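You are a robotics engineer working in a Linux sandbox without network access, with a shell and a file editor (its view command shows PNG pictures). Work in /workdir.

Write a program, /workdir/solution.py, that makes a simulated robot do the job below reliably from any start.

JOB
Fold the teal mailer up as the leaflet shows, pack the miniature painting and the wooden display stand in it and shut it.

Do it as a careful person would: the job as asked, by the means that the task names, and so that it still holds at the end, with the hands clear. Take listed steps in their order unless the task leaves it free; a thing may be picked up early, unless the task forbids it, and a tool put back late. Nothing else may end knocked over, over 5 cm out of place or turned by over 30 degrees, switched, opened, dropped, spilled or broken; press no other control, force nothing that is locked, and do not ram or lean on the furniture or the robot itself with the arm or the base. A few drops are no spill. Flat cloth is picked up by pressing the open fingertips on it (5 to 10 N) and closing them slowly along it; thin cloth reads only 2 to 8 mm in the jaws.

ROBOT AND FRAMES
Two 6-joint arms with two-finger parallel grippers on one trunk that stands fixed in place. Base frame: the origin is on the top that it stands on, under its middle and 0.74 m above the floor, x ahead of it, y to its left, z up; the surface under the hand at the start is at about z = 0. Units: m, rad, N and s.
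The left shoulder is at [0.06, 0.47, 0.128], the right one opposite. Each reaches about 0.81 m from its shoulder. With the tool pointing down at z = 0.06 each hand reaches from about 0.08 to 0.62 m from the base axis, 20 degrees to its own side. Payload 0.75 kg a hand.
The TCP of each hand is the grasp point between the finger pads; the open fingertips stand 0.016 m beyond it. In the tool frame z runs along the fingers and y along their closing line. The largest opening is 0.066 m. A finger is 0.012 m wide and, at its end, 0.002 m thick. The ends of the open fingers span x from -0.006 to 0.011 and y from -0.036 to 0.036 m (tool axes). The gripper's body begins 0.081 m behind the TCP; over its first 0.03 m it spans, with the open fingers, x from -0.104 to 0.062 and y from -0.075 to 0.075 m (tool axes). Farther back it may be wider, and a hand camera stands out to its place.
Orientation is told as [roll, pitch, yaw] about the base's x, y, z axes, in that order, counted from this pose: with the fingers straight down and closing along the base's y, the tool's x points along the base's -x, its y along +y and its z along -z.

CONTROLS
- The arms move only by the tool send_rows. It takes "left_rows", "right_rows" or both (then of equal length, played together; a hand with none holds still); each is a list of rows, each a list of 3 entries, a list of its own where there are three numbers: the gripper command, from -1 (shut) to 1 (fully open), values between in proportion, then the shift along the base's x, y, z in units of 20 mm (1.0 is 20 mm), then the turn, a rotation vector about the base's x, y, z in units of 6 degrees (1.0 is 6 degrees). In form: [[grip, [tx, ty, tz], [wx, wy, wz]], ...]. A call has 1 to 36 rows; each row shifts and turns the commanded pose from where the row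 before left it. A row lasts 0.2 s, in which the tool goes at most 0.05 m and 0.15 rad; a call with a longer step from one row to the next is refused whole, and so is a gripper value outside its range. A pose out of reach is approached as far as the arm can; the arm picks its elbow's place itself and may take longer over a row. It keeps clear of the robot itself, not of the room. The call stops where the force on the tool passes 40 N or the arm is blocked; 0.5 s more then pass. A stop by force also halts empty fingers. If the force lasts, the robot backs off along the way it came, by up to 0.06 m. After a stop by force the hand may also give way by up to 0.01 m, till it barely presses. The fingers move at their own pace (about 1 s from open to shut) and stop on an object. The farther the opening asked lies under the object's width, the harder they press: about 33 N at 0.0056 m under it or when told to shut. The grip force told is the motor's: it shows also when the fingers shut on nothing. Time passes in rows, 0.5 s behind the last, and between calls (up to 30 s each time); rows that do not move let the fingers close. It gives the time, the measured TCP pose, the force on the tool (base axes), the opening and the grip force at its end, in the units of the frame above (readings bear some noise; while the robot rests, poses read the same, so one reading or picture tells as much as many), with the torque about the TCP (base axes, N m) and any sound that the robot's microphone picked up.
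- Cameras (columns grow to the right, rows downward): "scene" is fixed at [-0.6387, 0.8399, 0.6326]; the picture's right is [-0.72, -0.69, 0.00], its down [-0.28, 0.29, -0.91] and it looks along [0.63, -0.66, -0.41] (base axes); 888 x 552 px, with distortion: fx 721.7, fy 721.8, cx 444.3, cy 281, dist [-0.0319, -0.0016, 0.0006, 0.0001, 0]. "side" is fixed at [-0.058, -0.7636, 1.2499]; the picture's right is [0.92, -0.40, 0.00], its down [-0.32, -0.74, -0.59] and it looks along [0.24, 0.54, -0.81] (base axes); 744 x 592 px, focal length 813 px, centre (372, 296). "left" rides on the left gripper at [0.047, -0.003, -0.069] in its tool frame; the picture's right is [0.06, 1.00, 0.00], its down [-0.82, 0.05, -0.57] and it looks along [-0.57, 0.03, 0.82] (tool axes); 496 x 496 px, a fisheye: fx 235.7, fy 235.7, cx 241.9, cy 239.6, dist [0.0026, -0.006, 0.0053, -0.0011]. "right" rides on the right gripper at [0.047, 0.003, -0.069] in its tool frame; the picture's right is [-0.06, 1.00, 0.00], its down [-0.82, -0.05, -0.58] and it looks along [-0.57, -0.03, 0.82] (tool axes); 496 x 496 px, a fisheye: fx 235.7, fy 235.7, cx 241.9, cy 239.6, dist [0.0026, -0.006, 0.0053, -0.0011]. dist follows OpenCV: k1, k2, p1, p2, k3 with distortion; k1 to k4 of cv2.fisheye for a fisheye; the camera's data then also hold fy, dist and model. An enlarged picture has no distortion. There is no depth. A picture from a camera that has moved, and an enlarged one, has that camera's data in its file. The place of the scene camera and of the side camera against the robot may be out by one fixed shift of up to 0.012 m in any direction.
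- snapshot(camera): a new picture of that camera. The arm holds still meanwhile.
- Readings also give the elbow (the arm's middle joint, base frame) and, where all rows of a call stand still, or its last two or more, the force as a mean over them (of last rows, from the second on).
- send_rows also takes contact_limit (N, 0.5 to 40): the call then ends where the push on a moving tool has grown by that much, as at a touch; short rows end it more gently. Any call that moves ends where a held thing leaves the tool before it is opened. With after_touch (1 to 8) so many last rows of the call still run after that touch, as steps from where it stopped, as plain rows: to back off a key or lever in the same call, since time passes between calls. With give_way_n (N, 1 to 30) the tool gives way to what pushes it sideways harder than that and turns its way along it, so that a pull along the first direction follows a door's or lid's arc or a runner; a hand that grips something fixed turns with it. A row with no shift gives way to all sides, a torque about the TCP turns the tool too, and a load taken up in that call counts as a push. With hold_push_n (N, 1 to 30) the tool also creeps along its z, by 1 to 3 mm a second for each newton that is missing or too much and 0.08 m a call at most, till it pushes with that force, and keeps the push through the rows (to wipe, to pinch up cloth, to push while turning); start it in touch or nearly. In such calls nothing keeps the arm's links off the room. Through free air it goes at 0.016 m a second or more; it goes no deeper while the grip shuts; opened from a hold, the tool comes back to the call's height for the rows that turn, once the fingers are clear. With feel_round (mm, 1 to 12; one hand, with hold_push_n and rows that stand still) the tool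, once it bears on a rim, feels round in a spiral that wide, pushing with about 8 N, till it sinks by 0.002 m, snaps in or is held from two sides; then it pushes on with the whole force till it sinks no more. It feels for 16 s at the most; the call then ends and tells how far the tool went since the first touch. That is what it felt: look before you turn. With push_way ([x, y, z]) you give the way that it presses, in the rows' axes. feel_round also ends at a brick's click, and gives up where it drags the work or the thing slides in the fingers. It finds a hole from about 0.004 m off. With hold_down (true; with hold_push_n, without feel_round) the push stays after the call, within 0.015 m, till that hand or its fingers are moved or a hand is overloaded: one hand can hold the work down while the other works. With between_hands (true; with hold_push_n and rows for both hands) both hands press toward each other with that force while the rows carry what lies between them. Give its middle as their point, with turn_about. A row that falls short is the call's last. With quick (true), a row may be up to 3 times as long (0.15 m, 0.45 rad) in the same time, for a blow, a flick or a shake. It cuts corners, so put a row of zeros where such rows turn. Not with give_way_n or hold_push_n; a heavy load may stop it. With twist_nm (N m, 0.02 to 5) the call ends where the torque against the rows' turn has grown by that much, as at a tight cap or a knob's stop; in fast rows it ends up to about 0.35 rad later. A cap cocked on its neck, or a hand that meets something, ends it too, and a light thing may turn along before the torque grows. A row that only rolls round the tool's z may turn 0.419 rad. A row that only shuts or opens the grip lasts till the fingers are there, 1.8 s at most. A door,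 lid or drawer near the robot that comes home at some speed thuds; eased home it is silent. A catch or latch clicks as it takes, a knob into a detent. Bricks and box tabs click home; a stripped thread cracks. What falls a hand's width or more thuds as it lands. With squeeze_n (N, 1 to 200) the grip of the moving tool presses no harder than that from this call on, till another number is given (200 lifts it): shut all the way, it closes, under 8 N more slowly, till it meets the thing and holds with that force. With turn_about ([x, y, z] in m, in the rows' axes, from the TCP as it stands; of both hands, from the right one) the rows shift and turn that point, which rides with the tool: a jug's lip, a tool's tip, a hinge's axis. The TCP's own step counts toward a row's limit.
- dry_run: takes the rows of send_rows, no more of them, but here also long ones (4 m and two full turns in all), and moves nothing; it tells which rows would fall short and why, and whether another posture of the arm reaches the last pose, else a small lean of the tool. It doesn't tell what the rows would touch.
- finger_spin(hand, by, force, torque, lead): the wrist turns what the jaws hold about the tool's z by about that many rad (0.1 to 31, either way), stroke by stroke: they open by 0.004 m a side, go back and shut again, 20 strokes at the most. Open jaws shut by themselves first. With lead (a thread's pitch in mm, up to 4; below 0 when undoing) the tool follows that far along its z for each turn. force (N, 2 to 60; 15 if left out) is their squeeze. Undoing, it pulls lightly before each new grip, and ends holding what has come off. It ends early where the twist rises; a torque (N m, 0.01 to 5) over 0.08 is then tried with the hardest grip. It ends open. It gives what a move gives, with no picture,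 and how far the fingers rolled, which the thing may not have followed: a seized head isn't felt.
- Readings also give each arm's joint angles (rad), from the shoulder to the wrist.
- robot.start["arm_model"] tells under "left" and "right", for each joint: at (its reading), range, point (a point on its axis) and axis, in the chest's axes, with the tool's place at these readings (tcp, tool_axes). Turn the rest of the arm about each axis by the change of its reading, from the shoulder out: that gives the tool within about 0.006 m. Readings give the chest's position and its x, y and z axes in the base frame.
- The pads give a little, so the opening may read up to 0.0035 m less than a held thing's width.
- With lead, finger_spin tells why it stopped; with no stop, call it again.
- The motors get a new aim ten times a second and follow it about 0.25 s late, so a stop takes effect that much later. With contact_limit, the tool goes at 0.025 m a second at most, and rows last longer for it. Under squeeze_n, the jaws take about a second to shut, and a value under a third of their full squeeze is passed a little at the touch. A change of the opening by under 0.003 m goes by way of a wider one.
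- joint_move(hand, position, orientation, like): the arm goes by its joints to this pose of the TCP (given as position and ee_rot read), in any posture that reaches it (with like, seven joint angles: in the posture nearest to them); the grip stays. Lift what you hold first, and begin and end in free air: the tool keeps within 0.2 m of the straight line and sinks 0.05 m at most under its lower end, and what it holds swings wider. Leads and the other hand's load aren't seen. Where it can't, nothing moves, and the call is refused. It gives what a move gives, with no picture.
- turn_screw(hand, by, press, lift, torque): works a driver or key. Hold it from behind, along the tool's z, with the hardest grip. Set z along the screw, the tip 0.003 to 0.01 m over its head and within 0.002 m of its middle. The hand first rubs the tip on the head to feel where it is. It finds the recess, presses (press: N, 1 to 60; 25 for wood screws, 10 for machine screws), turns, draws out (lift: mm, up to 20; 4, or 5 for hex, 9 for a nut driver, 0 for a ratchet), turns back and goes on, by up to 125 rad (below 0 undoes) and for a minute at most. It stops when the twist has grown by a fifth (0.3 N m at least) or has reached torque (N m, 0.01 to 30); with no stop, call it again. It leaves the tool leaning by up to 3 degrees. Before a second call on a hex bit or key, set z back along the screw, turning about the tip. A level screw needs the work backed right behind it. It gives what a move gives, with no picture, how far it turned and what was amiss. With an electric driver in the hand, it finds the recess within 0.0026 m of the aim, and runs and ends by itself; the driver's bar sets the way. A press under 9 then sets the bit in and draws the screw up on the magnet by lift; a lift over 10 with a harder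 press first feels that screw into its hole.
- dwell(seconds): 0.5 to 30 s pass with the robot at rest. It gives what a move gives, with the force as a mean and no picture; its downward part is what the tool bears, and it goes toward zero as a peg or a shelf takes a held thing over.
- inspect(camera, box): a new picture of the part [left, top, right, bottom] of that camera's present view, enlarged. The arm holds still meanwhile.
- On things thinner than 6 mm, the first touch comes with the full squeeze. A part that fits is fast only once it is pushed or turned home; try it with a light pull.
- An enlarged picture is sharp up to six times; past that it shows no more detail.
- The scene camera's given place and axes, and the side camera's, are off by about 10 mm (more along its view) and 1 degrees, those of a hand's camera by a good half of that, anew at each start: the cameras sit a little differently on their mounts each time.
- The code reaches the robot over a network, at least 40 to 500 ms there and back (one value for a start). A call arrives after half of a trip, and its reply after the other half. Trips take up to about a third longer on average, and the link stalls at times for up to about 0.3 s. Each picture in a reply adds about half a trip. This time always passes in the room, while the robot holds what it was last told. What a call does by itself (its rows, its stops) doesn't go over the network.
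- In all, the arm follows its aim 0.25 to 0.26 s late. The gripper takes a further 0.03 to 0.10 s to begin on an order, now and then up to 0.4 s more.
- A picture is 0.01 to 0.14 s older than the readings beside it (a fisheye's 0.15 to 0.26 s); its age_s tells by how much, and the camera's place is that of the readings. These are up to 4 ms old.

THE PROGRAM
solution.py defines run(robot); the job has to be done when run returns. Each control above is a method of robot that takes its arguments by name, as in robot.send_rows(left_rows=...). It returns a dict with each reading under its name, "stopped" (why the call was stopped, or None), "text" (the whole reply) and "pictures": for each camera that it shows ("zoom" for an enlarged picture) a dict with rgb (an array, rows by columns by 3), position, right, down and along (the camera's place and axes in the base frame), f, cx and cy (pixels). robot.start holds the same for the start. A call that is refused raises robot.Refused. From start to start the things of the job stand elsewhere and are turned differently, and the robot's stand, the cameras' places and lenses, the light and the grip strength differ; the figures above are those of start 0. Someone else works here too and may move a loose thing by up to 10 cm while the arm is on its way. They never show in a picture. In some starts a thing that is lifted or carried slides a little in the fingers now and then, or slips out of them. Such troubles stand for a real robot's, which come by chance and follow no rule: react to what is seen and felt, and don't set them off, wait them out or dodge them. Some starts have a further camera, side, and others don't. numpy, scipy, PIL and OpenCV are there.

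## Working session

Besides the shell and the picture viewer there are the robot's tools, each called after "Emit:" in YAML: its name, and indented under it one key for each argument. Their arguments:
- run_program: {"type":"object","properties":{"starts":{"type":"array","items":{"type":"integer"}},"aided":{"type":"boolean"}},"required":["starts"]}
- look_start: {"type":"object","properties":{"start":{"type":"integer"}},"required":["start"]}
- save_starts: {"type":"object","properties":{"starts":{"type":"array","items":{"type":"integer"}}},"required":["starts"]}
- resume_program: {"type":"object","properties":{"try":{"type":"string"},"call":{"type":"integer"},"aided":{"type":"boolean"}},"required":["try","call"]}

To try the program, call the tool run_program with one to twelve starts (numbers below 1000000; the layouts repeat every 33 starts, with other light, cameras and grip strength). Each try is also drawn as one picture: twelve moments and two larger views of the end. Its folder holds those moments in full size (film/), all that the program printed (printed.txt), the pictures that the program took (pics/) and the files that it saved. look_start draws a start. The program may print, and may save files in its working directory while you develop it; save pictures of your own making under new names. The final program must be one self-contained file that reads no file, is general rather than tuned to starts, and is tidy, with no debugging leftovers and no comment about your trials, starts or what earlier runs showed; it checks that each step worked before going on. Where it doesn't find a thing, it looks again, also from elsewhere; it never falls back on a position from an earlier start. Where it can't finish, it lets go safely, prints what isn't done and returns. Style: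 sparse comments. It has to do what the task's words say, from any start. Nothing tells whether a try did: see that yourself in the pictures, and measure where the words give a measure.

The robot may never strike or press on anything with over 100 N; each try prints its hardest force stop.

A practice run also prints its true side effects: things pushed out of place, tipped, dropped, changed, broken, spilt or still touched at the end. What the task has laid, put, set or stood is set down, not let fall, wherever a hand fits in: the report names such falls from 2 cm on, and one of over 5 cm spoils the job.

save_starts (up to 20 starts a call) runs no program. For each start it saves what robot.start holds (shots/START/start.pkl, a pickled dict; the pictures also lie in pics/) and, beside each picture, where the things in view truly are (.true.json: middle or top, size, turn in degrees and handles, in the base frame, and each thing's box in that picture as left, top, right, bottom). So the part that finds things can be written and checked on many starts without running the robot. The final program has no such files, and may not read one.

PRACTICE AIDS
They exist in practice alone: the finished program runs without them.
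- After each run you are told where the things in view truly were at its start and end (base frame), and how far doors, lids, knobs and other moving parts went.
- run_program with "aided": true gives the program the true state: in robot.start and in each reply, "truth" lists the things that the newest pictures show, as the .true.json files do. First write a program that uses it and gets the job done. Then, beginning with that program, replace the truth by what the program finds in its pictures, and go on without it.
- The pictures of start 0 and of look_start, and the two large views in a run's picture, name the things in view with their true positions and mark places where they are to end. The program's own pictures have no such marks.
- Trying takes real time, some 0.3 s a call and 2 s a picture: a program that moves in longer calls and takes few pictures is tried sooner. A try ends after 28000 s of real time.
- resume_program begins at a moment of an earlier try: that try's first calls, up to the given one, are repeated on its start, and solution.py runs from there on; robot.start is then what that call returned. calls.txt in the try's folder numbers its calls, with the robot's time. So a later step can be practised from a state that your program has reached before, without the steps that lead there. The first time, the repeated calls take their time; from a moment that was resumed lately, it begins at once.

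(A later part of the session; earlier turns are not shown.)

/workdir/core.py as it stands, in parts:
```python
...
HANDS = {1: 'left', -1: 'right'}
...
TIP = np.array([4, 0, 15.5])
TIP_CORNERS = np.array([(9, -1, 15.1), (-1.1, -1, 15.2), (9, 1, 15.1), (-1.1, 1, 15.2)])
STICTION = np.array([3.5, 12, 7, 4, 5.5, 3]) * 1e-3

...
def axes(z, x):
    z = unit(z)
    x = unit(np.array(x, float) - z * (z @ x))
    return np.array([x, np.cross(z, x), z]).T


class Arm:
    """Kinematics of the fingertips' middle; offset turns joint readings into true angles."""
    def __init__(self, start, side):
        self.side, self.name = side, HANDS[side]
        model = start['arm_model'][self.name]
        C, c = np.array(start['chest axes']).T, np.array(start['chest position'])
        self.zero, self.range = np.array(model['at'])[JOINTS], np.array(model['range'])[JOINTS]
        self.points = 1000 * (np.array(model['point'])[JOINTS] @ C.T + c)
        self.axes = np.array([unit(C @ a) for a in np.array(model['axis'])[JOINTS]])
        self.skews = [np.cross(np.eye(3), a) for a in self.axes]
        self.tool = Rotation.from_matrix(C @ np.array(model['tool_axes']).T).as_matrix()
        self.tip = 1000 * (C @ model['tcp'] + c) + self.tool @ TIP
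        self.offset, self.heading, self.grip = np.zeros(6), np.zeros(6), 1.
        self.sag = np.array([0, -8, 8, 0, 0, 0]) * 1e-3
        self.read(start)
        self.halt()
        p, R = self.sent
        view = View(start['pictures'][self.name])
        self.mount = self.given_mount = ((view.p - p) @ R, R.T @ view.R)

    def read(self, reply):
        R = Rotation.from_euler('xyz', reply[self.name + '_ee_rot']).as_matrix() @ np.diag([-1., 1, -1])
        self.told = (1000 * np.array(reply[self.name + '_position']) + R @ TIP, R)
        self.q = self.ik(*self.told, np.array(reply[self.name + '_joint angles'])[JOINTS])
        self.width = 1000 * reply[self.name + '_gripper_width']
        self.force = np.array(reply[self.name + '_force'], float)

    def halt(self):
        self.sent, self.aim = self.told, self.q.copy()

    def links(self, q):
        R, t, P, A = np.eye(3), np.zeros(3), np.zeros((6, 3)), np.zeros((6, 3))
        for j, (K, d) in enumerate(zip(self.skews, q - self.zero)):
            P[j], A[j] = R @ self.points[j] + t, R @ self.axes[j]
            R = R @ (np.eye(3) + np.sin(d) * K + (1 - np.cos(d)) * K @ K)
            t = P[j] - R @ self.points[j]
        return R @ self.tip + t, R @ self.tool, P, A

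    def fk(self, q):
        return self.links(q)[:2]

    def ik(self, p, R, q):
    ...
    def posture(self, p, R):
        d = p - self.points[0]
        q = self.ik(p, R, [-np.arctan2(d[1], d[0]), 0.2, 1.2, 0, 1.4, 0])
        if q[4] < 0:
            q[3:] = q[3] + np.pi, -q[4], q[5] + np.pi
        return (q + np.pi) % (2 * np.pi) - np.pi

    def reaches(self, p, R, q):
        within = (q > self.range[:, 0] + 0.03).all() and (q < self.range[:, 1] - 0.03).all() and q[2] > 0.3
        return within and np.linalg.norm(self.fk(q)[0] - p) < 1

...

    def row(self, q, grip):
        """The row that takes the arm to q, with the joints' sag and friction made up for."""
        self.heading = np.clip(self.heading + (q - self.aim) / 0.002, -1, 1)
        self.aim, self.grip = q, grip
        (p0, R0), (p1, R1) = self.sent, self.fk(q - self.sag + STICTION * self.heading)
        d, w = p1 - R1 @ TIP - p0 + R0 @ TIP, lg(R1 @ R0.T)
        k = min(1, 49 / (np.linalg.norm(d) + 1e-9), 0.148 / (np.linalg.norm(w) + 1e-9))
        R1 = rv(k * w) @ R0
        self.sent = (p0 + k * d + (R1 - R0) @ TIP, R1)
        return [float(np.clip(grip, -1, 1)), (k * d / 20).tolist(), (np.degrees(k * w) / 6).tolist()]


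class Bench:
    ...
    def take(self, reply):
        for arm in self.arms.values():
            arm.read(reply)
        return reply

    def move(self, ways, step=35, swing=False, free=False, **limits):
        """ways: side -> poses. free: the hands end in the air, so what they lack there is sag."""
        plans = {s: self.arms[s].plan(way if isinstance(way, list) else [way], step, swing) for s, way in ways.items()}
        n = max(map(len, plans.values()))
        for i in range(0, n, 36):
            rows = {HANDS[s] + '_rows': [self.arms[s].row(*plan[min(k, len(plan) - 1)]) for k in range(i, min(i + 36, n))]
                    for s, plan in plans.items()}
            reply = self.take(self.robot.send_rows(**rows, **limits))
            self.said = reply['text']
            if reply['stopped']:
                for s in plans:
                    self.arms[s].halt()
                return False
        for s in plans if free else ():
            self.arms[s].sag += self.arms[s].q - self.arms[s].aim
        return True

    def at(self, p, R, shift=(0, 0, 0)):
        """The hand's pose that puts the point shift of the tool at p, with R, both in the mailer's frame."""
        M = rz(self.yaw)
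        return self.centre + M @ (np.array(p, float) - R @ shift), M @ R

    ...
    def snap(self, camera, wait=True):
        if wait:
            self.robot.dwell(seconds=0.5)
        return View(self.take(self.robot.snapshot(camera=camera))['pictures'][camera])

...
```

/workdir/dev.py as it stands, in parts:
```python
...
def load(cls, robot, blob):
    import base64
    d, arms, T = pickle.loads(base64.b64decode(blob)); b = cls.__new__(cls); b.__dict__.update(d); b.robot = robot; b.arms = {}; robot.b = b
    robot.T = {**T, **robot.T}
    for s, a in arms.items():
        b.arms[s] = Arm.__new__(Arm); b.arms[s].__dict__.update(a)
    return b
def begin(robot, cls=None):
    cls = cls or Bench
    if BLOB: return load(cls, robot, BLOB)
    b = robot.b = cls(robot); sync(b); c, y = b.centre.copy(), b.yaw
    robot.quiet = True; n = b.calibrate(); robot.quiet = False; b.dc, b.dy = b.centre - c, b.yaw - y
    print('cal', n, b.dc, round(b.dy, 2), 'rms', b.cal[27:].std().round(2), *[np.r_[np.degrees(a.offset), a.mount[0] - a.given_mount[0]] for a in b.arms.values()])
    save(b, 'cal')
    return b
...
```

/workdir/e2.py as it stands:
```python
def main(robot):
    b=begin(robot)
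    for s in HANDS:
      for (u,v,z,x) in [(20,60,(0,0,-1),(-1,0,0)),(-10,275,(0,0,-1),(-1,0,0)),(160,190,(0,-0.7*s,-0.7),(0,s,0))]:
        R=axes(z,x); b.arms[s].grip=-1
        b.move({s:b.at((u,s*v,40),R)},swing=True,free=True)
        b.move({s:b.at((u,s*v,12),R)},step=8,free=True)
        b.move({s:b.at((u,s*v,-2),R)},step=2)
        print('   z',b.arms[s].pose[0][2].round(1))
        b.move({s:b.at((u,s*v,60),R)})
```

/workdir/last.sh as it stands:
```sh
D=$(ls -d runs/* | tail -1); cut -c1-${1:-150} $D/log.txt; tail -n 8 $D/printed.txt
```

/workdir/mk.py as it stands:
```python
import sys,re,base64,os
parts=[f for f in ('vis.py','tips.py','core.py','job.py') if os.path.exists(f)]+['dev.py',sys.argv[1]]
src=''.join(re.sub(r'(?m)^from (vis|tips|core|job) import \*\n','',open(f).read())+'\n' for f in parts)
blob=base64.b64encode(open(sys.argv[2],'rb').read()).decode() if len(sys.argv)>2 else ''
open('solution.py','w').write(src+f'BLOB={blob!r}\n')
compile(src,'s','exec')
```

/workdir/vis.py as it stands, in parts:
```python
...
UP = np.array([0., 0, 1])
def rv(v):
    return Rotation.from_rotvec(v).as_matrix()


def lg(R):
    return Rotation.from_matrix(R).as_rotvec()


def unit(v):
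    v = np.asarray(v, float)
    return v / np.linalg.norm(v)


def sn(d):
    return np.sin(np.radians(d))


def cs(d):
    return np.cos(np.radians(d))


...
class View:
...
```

```bash
cd /workdir; python3 - <<'EOF'
s=open('core.py').read()
s=s.replace("""            self.robot.dwell(seconds=0.5)
        return View(self.take(self.robot.snapshot(camera=camera))['pictures'][camera])""","""            self.take(self.robot.dwell(seconds=0.5))
        return View(self.robot.snapshot(camera=camera)['pictures'][camera])""")
s=s.replace("""        for arm in self.arms.values():
            arm.read(reply)
""","""        for arm in self.arms.values():
            if arm.name + '_position' in reply:
                arm.read(reply)
""")
open('core.py','w').write(s)
EOF
python3 mk.py e2.py; echo 'D=$(ls -d runs/* | tail -1); cut -c1-${1:-150} $D/log.txt' > last.sh
```

```text
(no output)
```

Emit:
run_program:
  starts: [23]
  aided: true

```text
start 23: the program ran to its end; ended at 78 s after 44 calls; force stops 0; side effects: none; picture: runs/017_start23/film.png
truly, at the start (base frame, m): teal mailer middle [0.217, 0.042, 0.002], turned -84.0 degrees; miniature painting middle [0.35, 0.441, 0.008], turned 47.0 degrees; teal mailer inside top [0.221, 0.042, 0.003], turned -84.0 degrees; wooden display stand middle [0.066, -0.298, 0.008], turned -8.0 degrees; teal mailer right back ear middle [0.326, -0.083, 0.002], turned to 0.0 degrees (shut 90.0, open 0.0); teal mailer right lid wing middle [0.423, -0.059, 0.002], turned to 0.0 degrees (shut 90.0, open 0.0); teal mailer right outer wall middle [0.23, -0.098, 0.002], turned to 0.0 degrees (shut 90.0, open 0.0); teal mailer right wall top middle [0.233, -0.132, 0.002], turned to 0.0 degrees (shut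 90.0, open 0.0); teal mailer back wall middle [0.314, 0.051, 0.002], turned to -0.0 degrees (shut 90.0, open 0.0); teal mailer right inner wall middle [0.237, -0.166, 0.002], turned to 0.0 degrees (shut 90.0, open 0.0); orange colour block middle [0.338, -0.24, 0.008], turned -7.0 degrees; teal mailer lid middle [0.41, 0.06, 0.002], turned to -0.0 degrees (shut 90.0, open 0.0); teal mailer right front ear middle [0.133, -0.102, 0.002], turned to -0.0 degrees (shut 90.0, open 0.0); teal mailer left back ear middle [0.3, 0.185, 0.002], turned to 0.0 degrees (shut 90.0, open 0.0); teal mailer tuck flap middle [0.503, 0.069, 0.002], turned to -0.0 degrees (shut 90.0, open 0.0); teal mailer left outer wall middle [0.203, 0.181, 0.002], turned to 0.0 degrees (shut 90.0, open 0.0)
truly, at the end (base frame, m): teal mailer middle [0.217, 0.042, 0.002], turned -84.0 degrees; miniature painting middle [0.35, 0.441, 0.008], turned 47.0 degrees; teal mailer inside top [0.221, 0.042, 0.003], turned -84.0 degrees; wooden display stand middle [0.066, -0.298, 0.008], turned -8.0 degrees; teal mailer right lid wing middle [0.423, -0.06, 0.002], turned to 0.0 degrees (shut 90.0, open 0.0); teal mailer right back ear middle [0.326, -0.083, 0.002], turned to 0.0 degrees (shut 90.0, open 0.0); teal mailer left lid wing middle [0.4, 0.181, 0.002], turned to 0.0 degrees (shut 90.0, open 0.0); teal mailer left back ear middle [0.3, 0.185, 0.002], turned to 0.0 degrees (shut 90.0, open 0.0); orange colour block middle [0.338, -0.24, 0.008], turned -7.0 degrees; teal mailer right inner wall middle [0.237, -0.167, 0.002], turned to -0.0 degrees (shut 90.0, open 0.0); teal mailer right wall top middle [0.233, -0.132, 0.002], turned to -0.0 degrees (shut 90.0, open 0.0); teal mailer left inner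 wall middle [0.197, 0.25, 0.002], turned to -0.0 degrees (shut 90.0, open 0.0); teal mailer left wall top middle [0.2, 0.216, 0.002], turned to -0.0 degrees (shut 90.0, open 0.0); teal mailer right outer wall middle [0.23, -0.098, 0.002], turned to 0.0 degrees (shut 90.0, open 0.0); teal mailer left outer wall middle [0.203, 0.181, 0.002], turned to 0.0 degrees (shut 90.0, open 0.0); blue colour block middle [0.538, 0.22, 0.008], turned -177.0 degrees
truly, parts that move: teal mailer right back ear turns from 90 (shut) to 0 (open) degrees: 0 at the start, 0 to 0 on the way, 0 at the end; teal mailer right lid wing turns from 90 (shut) to 0 (open) degrees: 0 at the start, 0 to 0 on the way, 0 at the end; teal mailer right outer wall turns from 90 (shut) to 0 (open) degrees: 0 at the start, 0 to 0 on the way, 0 at the end; teal mailer right wall top turns from 90 (shut) to 0 (open) degrees: 0 at the start, 0 to 0 on the way, -0 at the end; teal mailer back wall turns from 90 (shut) to 0 (open) degrees: -0 at the start, -0 to -0 on the way, 0 at the end; teal mailer right inner wall turns from 90 (shut) to 0 (open) degrees: 0 at the start, 0 to 0 on the way, -0 at the end; teal mailer lid turns from 90 (shut) to 0 (open) degrees: -0 at the start, -0 to -0 on the way, 0 at the end; teal mailer right front ear turns from 90 (shut) to 0 (open) degrees: -0 at the start, -0 to -0 on the way, 0 at the end
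```

```bash
cd /workdir; sh last.sh 200
```

```text
cal 10 [1.3 0.4 0. ] -0.17 rms 0.68 [ -0.8  -0.5   0.6   1.4  -0.2  -0.6   5.5   0.8 -11. ] [-0.1 -0.6  0.5  1.6 -1.9 -2.2 -8.4  1.4  6.2]
SAVED cal call 21
22 L[18 59 34] e[-2 -1 -6] F[-2 4 0] w0 M=217,42,2,6,t0 
23 L[20 60 12] e[0 0 0] F[0 -1 1] w0  
24 L[20 60 4] e[0 0 6] F[-2 6 19] w0  
   z 3.7
25 L[20 61 60] e[0 1 0] F[1 -2 -2] w0  
26 L[-8 273 48] e[2 -2 8] F[1 -3 0] w0  
27 L[-11 278 10] e[-1 3 -2] F[1 0 2] w0  
28 L[-11 275 0] e[-1 0 2] F[-4 7 27] w0  
   z 0.2
29 L[-11 274 61] e[-1 -1 1] F[0 -1 -2] w0  
30 L[159 191 33] e[-1 1 -7] F[-2 1 0] w0  
31 L[160 191 12] e[0 1 0] F[1 0 2] w0  
32 L[161 191 5] e[1 1 7] F[-9 11 22] w0  
   z 4.7
33 L[162 188 62] e[2 -2 2] F[0 0 -3] w0  
34 R[16 -56 36] e[-4 4 -4] F[-3 -5 1] w0  
35 R[21 -60 13] e[1 0 1] F[0 0 2] w0  
36 R[20 -60 3] e[0 0 5] F[-1 -3 16] w0  
   z 3.2
37 R[20 -60 57] e[0 0 -3] F[0 1 -4] w0  
38 R[-7 -273 48] e[3 2 8] F[2 3 -1] w0  
39 R[-11 -278 9] e[-1 -3 -3] F[1 0 1] w0  
40 R[-10 -275 1] e[0 0 3] F[-2 -2 15] w0  
   z 0.6
41 R[-10 -273 62] e[0 2 2] F[1 0 -3] w0  
42 R[159 -190 33] e[-1 0 -7] F[-4 -1 1] w0  
43 R[161 -189 15] e[1 1 3] F[-1 1 6] w0  
44 R[159 -189 6] e[-1 1 8] F[-8 -6 18] w0  
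   z 5.6
45 R[160 -189 57] e[0 1 -3] F[0 0 -4] w0  
```

```bash
cd /workdir; cat > t9.py <<'EOF'
from core import *
import pickle
np.set_printoptions(precision=2,suppress=True,linewidth=200)
D=[]
for st in (23,2,31):
    s,L=pickle.load(open(f'runs/009_start{st}/cal.pkl','rb')); s['pictures']={l[0]:l[3] for l in L}
    for side,h in HANDS.items():
        a=Arm(s,side); p0,R0=a.told; q0=a.q.copy(); hd=np.zeros(6)
        for l in L:
            if l[0]!=h: continue
            a.read(l[2]); p,R=l[1]; p=p*1000+R@TIP; qc=a.ik(p,R,a.q); w=lg(R@R0.T); qq=q0
            for t in np.linspace(0,1,9)[1:]:
                qn=a.ik(p0+(p-p0)*t,rv(w*t)@R0,qq); hd=np.clip(hd+(qn-qq)/0.004,-1,1); last=qn-qq; qq=qn
            tip,Q,P,A=a.links(qc); 
            pts=[(P[2],1),(P[4],2),(tip,5),(tip+Q[:,0]*200,5)]
            B=np.array([[np.cross(c-P[j],-UP)@A[j]/1000 if k>=j else 0 for c,k in pts] for j in range(6)])
            D.append((st,side,a.q-qc,hd.copy(),B,qc[2],last)); p0,R0,q0=p,R,qc
pickle.dump(D,open('trk.pkl','wb'))
for j in range(6):
  print('joint',j)
  for st in (23,2,31):
   for side in HANDS:
    d=[x for x in D if x[0]==st and x[1]==side and x[5]>0.5 and abs(x[6][j])>0.004]
    y=np.array([x[2][j] for x in d])*1e3; hd=np.array([x[3][j] for x in d]); B=np.array([x[4][j] for x in d]); tau=B@[1,0.6,0.5,0]
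    X=np.c_[np.ones(len(y)),tau,hd,hd*np.abs(tau)]; c=np.linalg.solve(X.T@X+1e-3*np.eye(4),X.T@y)
    X2=X[:,[0,2]]; c2=np.linalg.lstsq(X2,y,rcond=None)[0]
    print('  ',st,side,len(y),c,'sd',(y-X@c).std().round(1),'| const',c2,(y-X2@c2).std().round(1),'tau',np.array([tau.min(),tau.max()]))
EOF
python3 t9.py
```

```text
joint 0
   23 1 19 [-18.46   0.    -0.1    0.  ] sd 23.3 | const [-18.46  -0.1 ] 23.3 tau [0. 0.]
   23 -1 18 [-0.54  0.    8.25  0.  ] sd 19.5 | const [-0.54  8.25] 19.5 tau [0. 0.]
   2 1 19 [-12.32   0.     0.29   0.  ] sd 17.9 | const [-12.32   0.29] 17.9 tau [0. 0.]
   2 -1 18 [0.26 0.   7.42 0.  ] sd 20.1 | const [0.26 7.42] 20.1 tau [0. 0.]
   31 1 19 [-21.78   0.     1.15   0.  ] sd 24.7 | const [-21.78   1.15] 24.7 tau [0. 0.]
   31 -1 18 [0.44 0.   6.62 0.  ] sd 16.4 | const [0.44 6.62] 16.4 tau [0. 0.]
joint 1
   23 1 23 [-23.92 -20.95  11.   -25.33] sd 21.5 | const [-36.96  -4.07] 22.1 tau [0.28 0.79]
   23 -1 25 [-15.17 -13.45   6.85 -21.69] sd 18.1 | const [-24.5   -7.13] 18.3 tau [0.31 0.83]
   2 1 23 [-27.56  -1.64   8.02 -28.31] sd 18.1 | const [-30.88  -6.83] 18.5 tau [0.28 0.79]
   2 -1 25 [-10.94 -21.2   11.21 -28.55] sd 17.1 | const [-25.37  -7.37] 17.5 tau [0.31 0.83]
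   31 1 22 [-31.61  -5.38  14.88 -33.62] sd 23.5 | const [-37.64  -3.39] 23.9 tau [0.28 0.79]
   31 -1 25 [-12.79 -16.07   5.46 -21.48] sd 16.6 | const [-23.64  -8.51] 16.8 tau [0.31 0.83]
joint 2
   23 1 27 [-187.39  812.69   62.17 -223.42] sd 37.6 | const [ 75.86 -12.37] 43.5 tau [0.28 0.37]
   23 -1 25 [-34.91 308.26 -42.25 144.32] sd 44.0 | const [64.39  1.35] 45.5 tau [0.24 0.37]
   2 1 27 [-142.48  637.8    66.79 -247.78] sd 31.7 | const [ 64.21 -15.08] 36.4 tau [0.28 0.37]
   2 -1 25 [-57.81 379.44 -15.23  65.4 ] sd 42.2 | const [65.74  1.64] 43.9 tau [0.24 0.37]
   31 1 27 [-245.72  992.72   75.27 -258.18] sd 40.1 | const [ 75.79 -11.  ] 48.2 tau [0.28 0.37]
   31 -1 25 [-41.65 339.56 -33.3  112.25] sd 39.6 | const [68.31 -0.58] 41.3 tau [0.24 0.37]
joint 3
   23 1 20 [   -1.88 -2354.7     -6.21   102.01] sd 46.0 | const [29.61 17.39] 61.1 tau [-0.05  0.01]
   23 -1 24 [ -16.5  -591.5    18.7  -368.83] sd 61.1 | const [-12.89  15.47] 62.5 tau [-0.05  0.02]
   2 1 20 [   -4.12 -1866.02    -5.78    34.64] sd 37.4 | const [20.59 12.17] 49.0 tau [-0.05  0.01]
   2 -1 24 [ -15.79 -540.07   18.39 -379.1 ] sd 57.9 | const [-12.7   14.53] 59.2 tau [-0.05  0.02]
   31 1 20 [   -1.43 -2608.04    -6.41  -109.53] sd 51.2 | const [32.02 16.17] 67.3 tau [-0.05  0.01]
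   31 -1 24 [ -13.26 -535.28   10.41 -151.28] sd 51.3 | const [-9.18 11.44] 52.7 tau [-0.05  0.02]
joint 4
   23 1 27 [ -33.15 -341.46  -27.41  417.73] sd 37.3 | const [-41.85 -14.4 ] 38.8 tau [-0.03  0.05]
   23 -1 23 [ -52.18 -489.86    3.29  185.31] sd 46.1 | const [-61.57   9.56] 48.0 tau [-0.03  0.05]
   2 1 27 [ -27.19 -307.88  -25.06  354.96] sd 30.1 | const [-34.93 -13.84] 31.5 tau [-0.03  0.05]
   2 -1 23 [ -51.17 -438.06    4.68  184.01] sd 43.4 | const [-59.57  10.77] 45.1 tau [-0.03  0.05]
   31 1 27 [ -30.13 -487.92  -30.4   528.16] sd 41.4 | const [-42.23 -13.45] 43.8 tau [-0.03  0.05]
   31 -1 23 [ -50.61 -427.96    2.3   145.3 ] sd 40.7 | const [-58.8    7.35] 42.4 tau [-0.03  0.05]
joint 5
   23 1 23 [-24.39 246.13  35.44 108.47] sd 49.5 | const [-24.52  35.5 ] 49.6 tau [-0.  0.]
   23 -1 26 [42.34 49.81 14.44  2.4 ] sd 76.7 | const [42.31 14.45] 76.7 tau [-0.  0.]
   2 1 23 [-18.13 200.18  28.65  83.35] sd 38.5 | const [-18.24  28.69] 38.6 tau [-0.  0.]
   2 -1 26 [37.78 60.26 13.87 15.42] sd 73.1 | const [37.75 13.88] 73.1 tau [-0.  0.]
   31 1 23 [-32.35 289.76  38.38  70.16] sd 55.1 | const [-32.5   38.43] 55.2 tau [-0.  0.]
   31 -1 26 [34.24 72.49 10.59 -9.97] sd 66.6 | const [34.2  10.58] 66.6 tau [-0.  0.]
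```

```bash
cd /workdir; cat > e3.py <<'EOF'
def main(robot):
    b=robot.b=Bench(robot); robot.quiet=True; rg=np.random.default_rng(1); D=[]
    def rec(kind):
        q={s:a.q.copy() for s,a in b.arms.items()}; F={s:a.force.copy() for s,a in b.arms.items()}
        b.take(robot.dwell(seconds=0.5))
        for s,a in b.arms.items(): D.append((s,kind,a.ik(*a.sent,a.aim),a.heading.copy(),q[s],a.q.copy(),a.aim.copy(),F[s],a.force.copy()))
    for i in range(30):
        W={}
        for s,a in b.arms.items():
            while True:
                p=np.array([rg.uniform(120,380),s*rg.uniform(130,280),rg.uniform(60,150)]); t=rg.uniform(-70,150)
                R=axes((rg.uniform(-0.3,0.5),-s*rg.uniform(-0.1,0.9),-1),(-cs(t),-s*sn(t),0)); q=a.posture(p,R)
                if a.reaches(p,R,q) and q[4]>0.35 and q[2]>0.5: break
            W[s]=(p,R)
        b.move(W,swing=True); rec(0)
        for k,d in ((1,30),(2,8),(3,3)):
            W={s:(p+d*unit(rg.normal(size=3)),R) for s,(p,R) in W.items()}
            b.move(W,step=d/2); rec(k)
    pickle.dump(D,open('trk.pkl','wb'))
EOF
python3 mk.py e3.py
```

```text
(no output)
```

Emit:
run_program:
  starts: [23]

```text
start 23: the program crashed; ended at 311 s after 197 calls; force stops 0; side effects: none; picture: runs/018_start23/film.png
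truly, at the start (base frame, m): teal mailer middle [0.217, 0.042, 0.002], turned -84.0 degrees; miniature painting middle [0.35, 0.441, 0.008], turned 47.0 degrees; teal mailer inside top [0.221, 0.042, 0.003], turned -84.0 degrees; wooden display stand middle [0.066, -0.298, 0.008], turned -8.0 degrees; teal mailer right back ear middle [0.326, -0.083, 0.002], turned to 0.0 degrees (shut 90.0, open 0.0); teal mailer right lid wing middle [0.423, -0.059, 0.002], turned to 0.0 degrees (shut 90.0, open 0.0); teal mailer right outer wall middle [0.23, -0.098, 0.002], turned to 0.0 degrees (shut 90.0, open 0.0); teal mailer right wall top middle [0.233, -0.132, 0.002], turned to 0.0 degrees (shut 90.0, open 0.0); teal mailer back wall middle [0.314, 0.051, 0.002], turned to -0.0 degrees (shut 90.0, open 0.0); teal mailer right inner wall middle [0.237, -0.166, 0.002], turned to 0.0 degrees (shut 90.0, open 0.0); orange colour block middle [0.338, -0.24, 0.008], turned -7.0 degrees; teal mailer lid middle [0.41, 0.06, 0.002], turned to -0.0 degrees (shut 90.0, open 0.0); teal mailer right front ear middle [0.133, -0.102, 0.002], turned to -0.0 degrees (shut 90.0, open 0.0); teal mailer left back ear middle [0.3, 0.185, 0.002], turned to 0.0 degrees (shut 90.0, open 0.0); teal mailer tuck flap middle [0.503, 0.069, 0.002], turned to -0.0 degrees (shut 90.0, open 0.0); teal mailer left outer wall middle [0.203, 0.181, 0.002], turned to 0.0 degrees (shut 90.0, open 0.0)
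truly, at the end (base frame, m): teal mailer middle [0.217, 0.042, 0.002], turned -84.0 degrees; miniature painting middle [0.35, 0.441, 0.008], turned 47.0 degrees; teal mailer inside top [0.221, 0.042, 0.003], turned -84.0 degrees; wooden display stand middle [0.066, -0.298, 0.008], turned -8.0 degrees; teal mailer left front ear middle [0.107, 0.167, 0.002], turned to -0.0 degrees (shut 90.0, open 0.0); teal mailer left outer wall middle [0.203, 0.181, 0.002], turned to 0.0 degrees (shut 90.0, open 0.0); teal mailer left wall top middle [0.2, 0.216, 0.002], turned to 0.0 degrees (shut 90.0, open 0.0); teal mailer left inner wall middle [0.197, 0.25, 0.002], turned to 0.0 degrees (shut 90.0, open 0.0); teal mailer right inner wall middle [0.237, -0.166, 0.002], turned to 0.0 degrees (shut 90.0, open 0.0); teal mailer right wall top middle [0.233, -0.132, 0.002], turned to 0.0 degrees (shut 90.0, open 0.0); teal mailer front wall middle [0.119, 0.032, 0.002], turned to 0.0 degrees (shut 90.0, open 0.0); orange colour block middle [0.338, -0.24, 0.008], turned -7.0 degrees; teal mailer left back ear middle [0.3, 0.185, 0.002], turned to 0.0 degrees (shut 90.0, open 0.0); teal mailer right outer wall middle [0.23, -0.098, 0.002], turned to 0.0 degrees (shut 90.0, open 0.0); teal mailer right front ear middle [0.133, -0.102, 0.002], turned to -0.0 degrees (shut 90.0, open 0.0); teal mailer back wall middle [0.314, 0.051, 0.002], turned to -0.0 degrees (shut 90.0, open 0.0)
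truly, parts that move: teal mailer right back ear turns from 90 (shut) to 0 (open) degrees: 0 at the start, 0 to 0 on the way, 0 at the end; teal mailer right lid wing turns from 90 (shut) to 0 (open) degrees: 0 at the start, 0 to 0 on the way, 0 at the end; teal mailer right outer wall turns from 90 (shut) to 0 (open) degrees: 0 at the start, 0 to 0 on the way, 0 at the end; teal mailer right wall top turns from 90 (shut) to 0 (open) degrees: 0 at the start, 0 to 0 on the way, 0 at the end; teal mailer back wall turns from 90 (shut) to 0 (open) degrees: -0 at the start, -0 to -0 on the way, -0 at the end; teal mailer right inner wall turns from 90 (shut) to 0 (open) degrees: 0 at the start, 0 to 0 on the way, 0 at the end; teal mailer lid turns from 90 (shut) to 0 (open) degrees: -0 at the start, -0 to -0 on the way, -0 at the end; teal mailer right front ear turns from 90 (shut) to 0 (open) degrees: -0 at the start, -0 to -0 on the way, -0 at the end
Traceback (most recent call last):
  File "solution.py", line 555, in run
    try: main(Spy(robot))
         ~~~~^^^^^^^^^^^^
  File "solution.py", line 575, in main
    b.move(W,step=d/2); rec(k)
    ~~~~~~^^^^^^^^^^^^
  File "solution.py", line 427, in move
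    plans = {s: self.arms[s].plan(way if isinstance(way, list) else [way], step, swing) for s, way in ways.items()}
                ~~~~~~~~~~~~~~~~~^^^^^^^^^^^^^^^^^^^^^^^^^^^^^^^^^^^^^^^^^^^^^^^^^^^^^^
  File "solution.py", line 397, in plan
    raise Stuck(f'the {self.name} hand does not reach {p1.round()}')
<run_path>.Stuck: the left hand does not reach [117. 173. 153.]
```

```bash
cd /workdir; cat > t9.py <<'EOF'
from core import *
import pickle,glob
np.set_printoptions(precision=1,suppress=True,linewidth=200)
D=pickle.load(open(sorted(glob.glob('runs/*/trk.pkl'))[-1],'rb')); s=pickle.load(open('shots/23/start.pkl','rb'))
for side in HANDS:
    a=Arm(s,side); d=[x for x in D if x[0]==side]; Bs=[]
    for x in d:
        tip,Q,P,A=a.links(x[2]); pts=[(P[2],1),(P[4],2),(tip,5),(tip+Q[:,0]*200,5)]
        Bs.append([[np.cross(c-P[j],-UP)@A[j]/1000 if k>=j else 0 for c,k in pts] for j in range(6)])
    Bs=np.array(Bs); kind=np.array([x[1] for x in d])
    print(side,'creep after call',[np.std([x[5]-x[4] for x in d if x[1]==k],0)*1e3 for k in (0,1)])
    for j in range(6):
        y=np.array([x[5][j]-x[2][j] for x in d])*1e3; hd=np.array([x[3][j] for x in d]); tau=Bs[:,j]@[1,0.6,0.5,0]; ok=np.abs(hd)>0.99
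        X=np.c_[np.ones(len(y)),tau,hd,hd*np.abs(tau)]; c=np.linalg.solve(X[ok].T@X[ok]+1e-3*np.eye(4),X[ok].T@y[ok])
        X2=X[:,[0,2]]; c2=np.linalg.lstsq(X2[ok],y[ok],rcond=None)[0]; r=y-X@c
        print('  ',j,c,'sd',np.array([r[ok&(kind==k)].std() for k in range(4)]),'| const',c2,(y-X2@c2)[ok].std().round(1),'tau',np.round([tau.min(),tau.max()],2).tolist())
    if side==1: Y1=(np.array([x[5]-x[2] for x in d])*1e3,np.array([x[3] for x in d]),Bs)
y,hd,Bs=Y1; print(np.c_[y[:,1],hd[:,1],Bs[:,1]@[10,6,5,0],y[:,2],hd[:,2]][:24].T)
EOF
python3 t9.py
```

```text
Traceback (most recent call last):
  File "/workdir/t9.py", line 4, in <module>
    D=pickle.load(open(sorted(glob.glob('runs/*/trk.pkl'))[-1],'rb')); s=pickle.load(open('shots/23/start.pkl','rb'))
                       ~~~~~~~~~~~~~~~~~~~~~~~~~~~~~~~~~~~^^^^
IndexError: list index out of range
```

```bash
cd /workdir; python3 - <<'EOF'
s=open('e3.py').read()
s=s.replace("            b.move(W,step=d/2); rec(k)","            try: b.move(W,step=d/2); rec(k)\n            except Stuck: pass").replace("range(30)","range(24)")
open('e3.py','w').write(s)
EOF
python3 mk.py e3.py
```

```text
(no output)
```

Emit:
run_program:
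  starts: [23]
  aided: true

```text
start 23: the program ran to its end; ended at 306 s after 195 calls; force stops 0; side effects: none; picture: runs/019_start23/film.png
truly, at the start (base frame, m): teal mailer middle [0.217, 0.042, 0.002], turned -84.0 degrees; miniature painting middle [0.35, 0.441, 0.008], turned 47.0 degrees; teal mailer inside top [0.221, 0.042, 0.003], turned -84.0 degrees; wooden display stand middle [0.066, -0.298, 0.008], turned -8.0 degrees; teal mailer right back ear middle [0.326, -0.083, 0.002], turned to 0.0 degrees (shut 90.0, open 0.0); teal mailer right lid wing middle [0.423, -0.059, 0.002], turned to 0.0 degrees (shut 90.0, open 0.0); teal mailer right outer wall middle [0.23, -0.098, 0.002], turned to 0.0 degrees (shut 90.0, open 0.0); teal mailer right wall top middle [0.233, -0.132, 0.002], turned to 0.0 degrees (shut 90.0, open 0.0); teal mailer back wall middle [0.314, 0.051, 0.002], turned to -0.0 degrees (shut 90.0, open 0.0); teal mailer right inner wall middle [0.237, -0.166, 0.002], turned to 0.0 degrees (shut 90.0, open 0.0); orange colour block middle [0.338, -0.24, 0.008], turned -7.0 degrees; teal mailer lid middle [0.41, 0.06, 0.002], turned to -0.0 degrees (shut 90.0, open 0.0); teal mailer right front ear middle [0.133, -0.102, 0.002], turned to -0.0 degrees (shut 90.0, open 0.0); teal mailer left back ear middle [0.3, 0.185, 0.002], turned to 0.0 degrees (shut 90.0, open 0.0); teal mailer tuck flap middle [0.503, 0.069, 0.002], turned to -0.0 degrees (shut 90.0, open 0.0); teal mailer left outer wall middle [0.203, 0.181, 0.002], turned to 0.0 degrees (shut 90.0, open 0.0)
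truly, at the end (base frame, m): teal mailer middle [0.217, 0.042, 0.002], turned -84.0 degrees; miniature painting middle [0.35, 0.441, 0.008], turned 47.0 degrees; teal mailer inside top [0.221, 0.042, 0.003], turned -84.0 degrees; wooden display stand middle [0.066, -0.298, 0.008], turned -8.0 degrees; teal mailer right wall top middle [0.233, -0.132, 0.002], turned to 0.0 degrees (shut 90.0, open 0.0); teal mailer right inner wall middle [0.237, -0.166, 0.002], turned to 0.0 degrees (shut 90.0, open 0.0); teal mailer left outer wall middle [0.203, 0.181, 0.002], turned to 0.0 degrees (shut 90.0, open 0.0); teal mailer right outer wall middle [0.23, -0.098, 0.002], turned to 0.0 degrees (shut 90.0, open 0.0); teal mailer left wall top middle [0.2, 0.216, 0.002], turned to 0.0 degrees (shut 90.0, open 0.0); teal mailer left front ear middle [0.107, 0.167, 0.002], turned to -0.0 degrees (shut 90.0, open 0.0); teal mailer right back ear middle [0.326, -0.083, 0.002], turned to 0.0 degrees (shut 90.0, open 0.0); teal mailer left inner wall middle [0.197, 0.25, 0.002], turned to 0.0 degrees (shut 90.0, open 0.0); teal mailer left back ear middle [0.3, 0.185, 0.002], turned to 0.0 degrees (shut 90.0, open 0.0); teal mailer right front ear middle [0.133, -0.102, 0.002], turned to -0.0 degrees (shut 90.0, open 0.0); orange colour block middle [0.338, -0.24, 0.008], turned -7.0 degrees; teal mailer front wall middle [0.119, 0.032, 0.002], turned to 0.0 degrees (shut 90.0, open 0.0)
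truly, parts that move: teal mailer right back ear turns from 90 (shut) to 0 (open) degrees: 0 at the start, 0 to 0 on the way, 0 at the end; teal mailer right lid wing turns from 90 (shut) to 0 (open) degrees: 0 at the start, 0 to 0 on the way, 0 at the end; teal mailer right outer wall turns from 90 (shut) to 0 (open) degrees: 0 at the start, 0 to 0 on the way, 0 at the end; teal mailer right wall top turns from 90 (shut) to 0 (open) degrees: 0 at the start, 0 to 0 on the way, 0 at the end; teal mailer back wall turns from 90 (shut) to 0 (open) degrees: -0 at the start, -0 to -0 on the way, -0 at the end; teal mailer right inner wall turns from 90 (shut) to 0 (open) degrees: 0 at the start, 0 to 0 on the way, 0 at the end; teal mailer lid turns from 90 (shut) to 0 (open) degrees: -0 at the start, -0 to -0 on the way, -0 at the end; teal mailer right front ear turns from 90 (shut) to 0 (open) degrees: -0 at the start, -0 to -0 on the way, -0 at the end
```

```bash
cd /workdir; python3 t9.py
```

```text
1 creep after call [array([0.7, 0.9, 1.1, 2.6, 1.1, 2. ]), array([0.9, 0.8, 1.5, 2. , 1.9, 2.3])]
   0 [ 2.   0.  -2.5  0. ] sd [9.2 9.6 8.8 8.2] | const [ 2.  -2.5] 9.0 tau [0.0, 0.0]
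   1 [-12.6  23.5  -3.9 -13.9] sd [7.4 7.1 6.2 6.8] | const [-5.7 -7.4] 7.3 tau [0.08, 0.58]
   2 [ 16.  -42.1 -13.4  20.9] sd [9.5 8.9 9.8 8.7] | const [ 2.4 -6.5] 9.4 tau [0.25, 0.37]
   3 [-14.1  49.   -0.1 -47.5] sd [30.  31.  29.9 35.5] | const [-15.5  -1.9] 31.4 tau [-0.06, 0.04]
   4 [11.7 55.8 -4.2 81.8] sd [13.  13.6 13.2 12.6] | const [12.5 -2.4] 13.2 tau [-0.04, 0.07]
   5 [  16.3  399.7    7.9 -162.3] sd [29.  33.7 29.  24.7] | const [16.1  7.9] 29.8 tau [-0.0, 0.0]
-1 creep after call [array([1.9, 0.7, 1.1, 2.7, 0.8, 3.1]), array([1. , 1.2, 1.6, 1.4, 1.5, 1.7])]
   0 [ 6.5  0.  -0.1  0. ] sd [11.6 11.5 12.  11.7] | const [ 6.5 -0.1] 11.7 tau [0.0, 0.0]
   1 [-20.6  27.3  -4.9 -10.9] sd [7.6 8.1 8.3 7.7] | const [-10.4  -7.9] 9.2 tau [0.01, 0.64]
   2 [ 28.7 -89.2  18.4 -76.6] sd [10.5  9.7  7.6  8.3] | const [ 0.2 -6. ] 9.6 tau [0.28, 0.38]
   3 [-17.2  57.5   1.4  29.5] sd [32.2 32.6 33.  34.3] | const [-18.4   2. ] 33.1 tau [-0.06, 0.03]
   4 [  8.8 408.5  -4.9  -7. ] sd [11.9 12.9 13.6 13.4] | const [14. -5.] 15.1 tau [-0.02, 0.06]
   5 [ 21.6 514.2   3.7 -68.8] sd [33.9 36.1 33.8 23.5] | const [21.4  3.7] 33.4 tau [-0.0, 0.0]
[[  9.7   3.1   4.5   5.2  -3.5  13.8  -4.9  -5.   -9.3 -12.1 -10.6 -11.6 -26.5 -23.7  -4.5  -4.8 -17.3 -16.2 -14.3   5.3  -4.  -21.2 -17.6 -20.6]
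 [ -1.   -1.   -1.   -1.    1.   -1.    1.    1.    1.    1.    1.    1.    1.    1.   -1.   -1.    1.    1.    1.   -1.   -1.    1.    1.    1. ]
 [  2.6   2.4   2.3   2.3   2.6   2.    2.2   2.2   2.5   2.8   3.    3.    3.3   3.9   3.6   3.6   4.7   5.2   5.1   5.    3.4   3.7   3.7   3.8]
 [-19.3 -19.4 -18.5 -18.6   0.2 -11.6   4.4  -7.1  -1.8  12.8  11.5  -0.8   5.6  17.3   2.6   0.1  23.   24.6   7.2  10.9   4.3   4.3   7.6  20.4]
 [  1.    1.    1.    1.   -1.    1.   -1.    1.    1.   -1.   -1.    1.    1.   -1.    1.    1.   -1.   -1.    1.    1.    1.    1.    1.   -1. ]]
```

```bash
cd /workdir; cat > t10.py <<'EOF'
from core import *
import pickle,glob
np.set_printoptions(precision=1,suppress=True,linewidth=220)
D=pickle.load(open(sorted(glob.glob('runs/*/trk.pkl'))[-1],'rb')); s=pickle.load(open('shots/23/start.pkl','rb'))
for side in (1,):
    a=Arm(s,side); d=[x for x in D if x[0]==side]; E=[]
    for x in d:
        if x[1]: continue
        p,R=a.fk(x[2]); q,Q=a.fk(x[5]+STICTION*x[3]); E.append(np.r_[q-p,np.degrees(lg(Q@R.T)),np.degrees(lg(R.T@Q))])
    print(np.array(E).T)
EOF
python3 t10.py; sed -n 1,4p runs/019_start23/calls.txt; ls runs/019_start23
```

```text
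[[-2.8 -1.2 -1.9 -4.9 -2.6 -0.7 -1.4 -1.3  0.4 -0.8  0.1 -0.9 -1.3 -1.5 -1.7 -2.1 -2.4 -2.1 -0.8 -1.4  0.3 -1.5 -0.3  0.1]
 [ 2.   3.1  2.2  1.4  3.1  4.6  1.8  3.6  1.7  3.7  3.6  3.1  3.   4.5  2.9  2.9  3.   1.5  2.1  2.1  3.3  2.7  4.9  3.3]
 [ 2.1  1.4 -1.8  0.3 -2.3  1.9 -0.1  2.2 -1.5  1.6 -0.7  0.1 -1.7 -4.1 -3.3  3.1 -1.   1.1  1.5  1.1  2.7  2.7 -1.5  0.1]
 [ 1.5  1.6 -0.2  0.4  0.1  0.4  1.1  1.2 -0.1  0.4  1.1 -0.1  1.2  0.6  1.6 -0.5  0.6 -0.5 -0.2  1.4  1.6  0.6  2.3 -0.3]
 [ 0.7 -0.9  1.2  0.9  0.5 -0.6 -0.  -0.4  0.7 -0.7 -0.8  0.5 -0.   0.3  0.7  0.3  0.3  0.8 -0.4  0.5  0.  -0.1 -0.   0.4]
 [-0.1  0.   0.3  0.6  0.3  0.   0.4  0.7  0.3  0.4  0.5 -0.2  0.9  0.5  0.   0.2  0.4  0.4  0.4  0.5  0.2  0.9  0.1  0.4]
 [ 0.7  0.3  0.5 -0.4  0.1 -0.2  0.1  0.9  0.3  0.4  0.1  0.5  0.  -0.6  0.8  0.5 -0.7  0.7  0.3  0.9  1.4  0.3  1.2  0.3]
 [-1.4 -1.8  0.6 -0.   0.4 -0.7 -1.2 -1.   0.1 -0.8 -1.4  0.2 -1.4 -0.2 -1.4 -0.1 -0.1  0.2 -0.5 -1.2 -0.8 -0.8 -2.  -0.1]
 [-0.2  0.6 -1.  -1.1 -0.4 -0.  -0.2 -0.1 -0.7 -0.1  0.  -0.1 -0.6 -0.6 -0.6 -0.3 -0.4 -0.7 -0.1 -0.3 -0.1 -0.6 -0.1 -0.6]]
1 5.1 s send_rows
2 6.2 s dwell
3 7.5 s send_rows
4 8.6 s dwell
calls.txt
film
film.png
log.txt
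pics
printed.txt
solution.py
trk.pkl
```

```bash
cd /workdir; cat > t11.py <<'EOF'
from core import *
import pickle,glob
np.set_printoptions(precision=1,suppress=True,linewidth=220)
D=pickle.load(open(sorted(glob.glob('runs/*/trk.pkl'))[-1],'rb')); s=pickle.load(open('shots/23/start.pkl','rb'))
for side in (1,-1):
    a=Arm(s,side); d=[x for x in D if x[0]==side]; Y=[]; C={k:[] for k in ('cart','const','head','tau','taux','fric','q')}
    for x in d:
        p,R=a.fk(x[2]); q,Q,P,A=a.links(x[5]); Y.append(np.r_[q-p,lg(Q@R.T)])
        J=np.c_[np.cross(A,q-P),A]*1e-3; pts=[(P[2],1),(P[4],2),(q,5),(q+Q[:,0]*200,5)]
        B=np.array([[np.cross(c-P[j],-UP)@A[j]/1000 if k>=j else 0 for c,k in pts] for j in range(6)]); tau=B@[1,0.6,0.5,0]; tx=B[:,3]-B[:,2]
        C['cart'].append(np.r_[np.eye(6)[:3],np.c_[np.cross(np.eye(3),Q@TIP),np.eye(3)]*1e-3]); C['const'].append(J); C['head'].append(J*x[3][:,None]); C['tau'].append((J*tau[:,None])[1:5]); C['taux'].append((J*tx[:,None])[1:]); C['fric'].append((J*(x[3]*np.abs(tau))[:,None])[1:5]); C['q'].append(J*x[5][:,None])
    Y=np.array(Y); w=np.r_[1,1,1,[100]*3]; kind=np.array([x[1] for x in d])
    for use in (['cart','const','head'],['cart','head','tau'],['cart','const','head','tau','fric'],['cart','const','head','tau','fric','taux'],['cart','const','head','tau','fric','q']):
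        X=np.concatenate([np.array(C[k]) for k in use],1).transpose(0,2,1); A=(X*w[:,None]).reshape(-1,X.shape[2])
        x=np.linalg.solve(A.T@A+1e-3*np.eye(A.shape[1]),A.T@(Y*w).ravel()); r=Y-X@x
        print(side,use,r.std(0)[:3],np.degrees(r.std(0)[3:]),[r[kind==k,2].std().round(1).item() for k in range(4)]); 
        if len(use) in (3,5): print('     ',x)
EOF
python3 t11.py
```

```text
1 ['cart', 'const', 'head'] [0.6 0.6 0.9] [0.7 0.4 0.3] [0.6, 0.8, 0.8, 1.1]
      [ -1.2   1.6   6.6  -3.3 -11.1   2.4  -2.3  18.5   2.9   0.6   2.1   0.3  -3.4  -8.3  -6.3  -1.4  -2.5  -1.6]
1 ['cart', 'head', 'tau'] [0.6 0.5 0.8] [0.7 0.4 0.3] [0.6, 0.8, 0.7, 1.0]
      [ -0.3   1.3   4.5   2.5  -5.1   4.5  -3.4  -8.7  -6.1  -1.6  -2.6  -1.7  23.7  21.6 -12.   -9. ]
1 ['cart', 'const', 'head', 'tau', 'fric'] [0.5 0.5 0.7] [0.7 0.4 0.3] [0.5, 0.7, 0.5, 0.9]
      [ -0.9   1.1   5.4   0.3  -8.2   0.8  -2.3   4.5  -0.9   0.4   0.8   1.8  -3.3  -4.4  -4.6  -1.1  -3.   -1.6  23.5  20.6  -7.2  -1.9 -13.1  -4.4 -11.5  22.1]
1 ['cart', 'const', 'head', 'tau', 'fric', 'taux'] [0.6 0.5 0.7] [0.7 0.4 0.3] [0.5, 0.7, 0.5, 0.9]
1 ['cart', 'const', 'head', 'tau', 'fric', 'q'] [0.5 0.5 0.7] [0.7 0.4 0.3] [0.5, 0.7, 0.5, 0.9]
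-1 ['cart', 'const', 'head'] [0.7 0.6 0.9] [0.8 0.5 0.4] [0.8, 0.7, 0.9, 1.2]
      [ -1.4  -1.6  11.4   8.5 -21.    3.6   2.   25.8   0.8  -1.6   0.8  11.   -1.9  -8.4  -6.3  -1.3  -2.5  -1.2]
-1 ['cart', 'head', 'tau'] [0.6 0.5 0.9] [0.8 0.5 0.4] [0.8, 0.9, 0.7, 1.0]
      [ -0.8  -0.3   8.5   1.9 -11.6  -3.2  -1.8  -8.8  -6.4  -1.5  -3.4  -1.3  29.7  20.6  -6.9  10.4]
-1 ['cart', 'const', 'head', 'tau', 'fric'] [0.6 0.5 0.6] [0.8 0.5 0.4] [0.6, 0.6, 0.5, 0.8]
      [ -0.9  -0.1   9.3   2.9 -14.3   5.    0.1   4.7  -0.6  -1.4  -2.6   9.1  -1.8  -2.8  -7.9  -1.5  -3.3  -1.2  22.6  27.  -17.2  23.1 -13.7   4.8   2.9  14.3]
-1 ['cart', 'const', 'head', 'tau', 'fric', 'taux'] [0.6 0.5 0.6] [0.8 0.5 0.4] [0.6, 0.6, 0.5, 0.8]
-1 ['cart', 'const', 'head', 'tau', 'fric', 'q'] [0.6 0.5 0.6] [0.8 0.5 0.4] [0.6, 0.6, 0.5, 0.8]
```

```bash
cd /workdir; python3 - <<'EOF'
s=open('core.py').read()
s=s.replace("STICTION = np.array([3.5, 12, 7, 4, 5.5, 3]) * 1e-3","STICTION = np.array([2.7, 3.7, 6.3, 1.8, 3, 1.5]) * 1e-3")
s=s.replace("""        self.sag = np.array([0, -8, 8, 0, 0, 0]) * 1e-3
        self.read(start)
        self.halt()
        p, R = self.sent
""","""        self.read(start)
        self.halt()
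        self.sent = self.fk(self.lead(self.q))
        p, R = self.told
""")
s=s.replace("""        self.sent, self.aim = self.told, self.q.copy()
""","""        self.sent, self.aim, self.drift = self.told, self.q.copy(), np.zeros(6)
""")
s=s.replace('''    def row(self, q, grip):
        """The row that takes the arm to q, with the joints' sag and friction made up for."""
''','''    def lead(self, q):
        """The angles to ask for so that the soft joints come to rest at q despite weight and friction."""
        tip, _, P, A = self.links(q)
        load = np.zeros(6)
        for j, masses in ((1, [(1, P[2]), (0.6, P[4]), (0.5, tip)]), (2, [(0.6, P[4]), (0.5, tip)])):
            load[j] = sum(m * np.cross(UP, c - P[j]) @ A[j] for m, c in masses) / 1000
        return q - 0.023 * load + self.heading * (STICTION + [0, 0.0134 * abs(load[1]), 0, 0, 0, 0])

    def learn(self):
        (p, R), (a, A) = self.told, self.fk(self.aim)
        self.drift += np.r_[p - a, 0.5 * lg(R @ A.T)]

    def row(self, q, grip):
''')
s=s.replace("""self.sent, self.fk(q - self.sag + STICTION * self.heading)
""","""self.sent, self.fk(self.lead(q))
        p1, R1 = p1 - self.drift[:3], rv(-self.drift[3:]) @ R1
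""")
s=s.replace("self.arms[s].sag += self.arms[s].q - self.arms[s].aim","self.arms[s].learn()")
s=s.replace("(q - self.aim) / 0.002, -1, 1)","(q - self.aim) / 0.002, -1, 1)")
open('core.py','w').write(s)
EOF
cat > e4.py <<'EOF'
def finger(R,d,w=66): return np.array([0,np.sign(R[:,1]@d)*w/2,0])
def main(robot):
    b=begin(robot); L,Rr=b.arms[1],b.arms[-1]
    RH=axes((0,-0.25,-1),(-1,0,0))
    b.move({1:b.at((-10,-5,60),RH)},swing=True,free=True)
    b.move({1:b.at((-10,-5,14),RH)},step=15,free=True)
    b.move({1:b.at((-10,-5,-2),axes((0,0,-1),(-1,0,0)))},step=4)
    def P(u,v,z,tilt,lean=6):
        R=axes((-sn(lean),sn(tilt),-cs(tilt)),(0,-cs(tilt),-sn(tilt)))
        return b.at((u,v,z),R,finger(R,(1,0,0)))
    v=-128
    b.move({-1:P(131,v,60,45)},swing=True,free=True)
    b.move({-1:P(131,v,14,45)},step=15,free=True)
    b.move({-1:P(131,v,5.5,45)},step=3); b.snap('right')
    comp=4
    arc=lambda a,r:(66.5+r*cs(a),r*sn(a))
    b.move({-1:P(125-comp,v,5.5,45)},step=3)
    for a in (5,10,15,20,30,40,50):
        u,z=arc(a,58.5-comp); b.move({-1:P(u,v,5.5+z-a*0.1,45+a*0.3)},step=3)
    b.snap('right'); b.snap('side'); b.snap('scene')
EOF
python3 mk.py e4.py
```

```text
(no output)
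```

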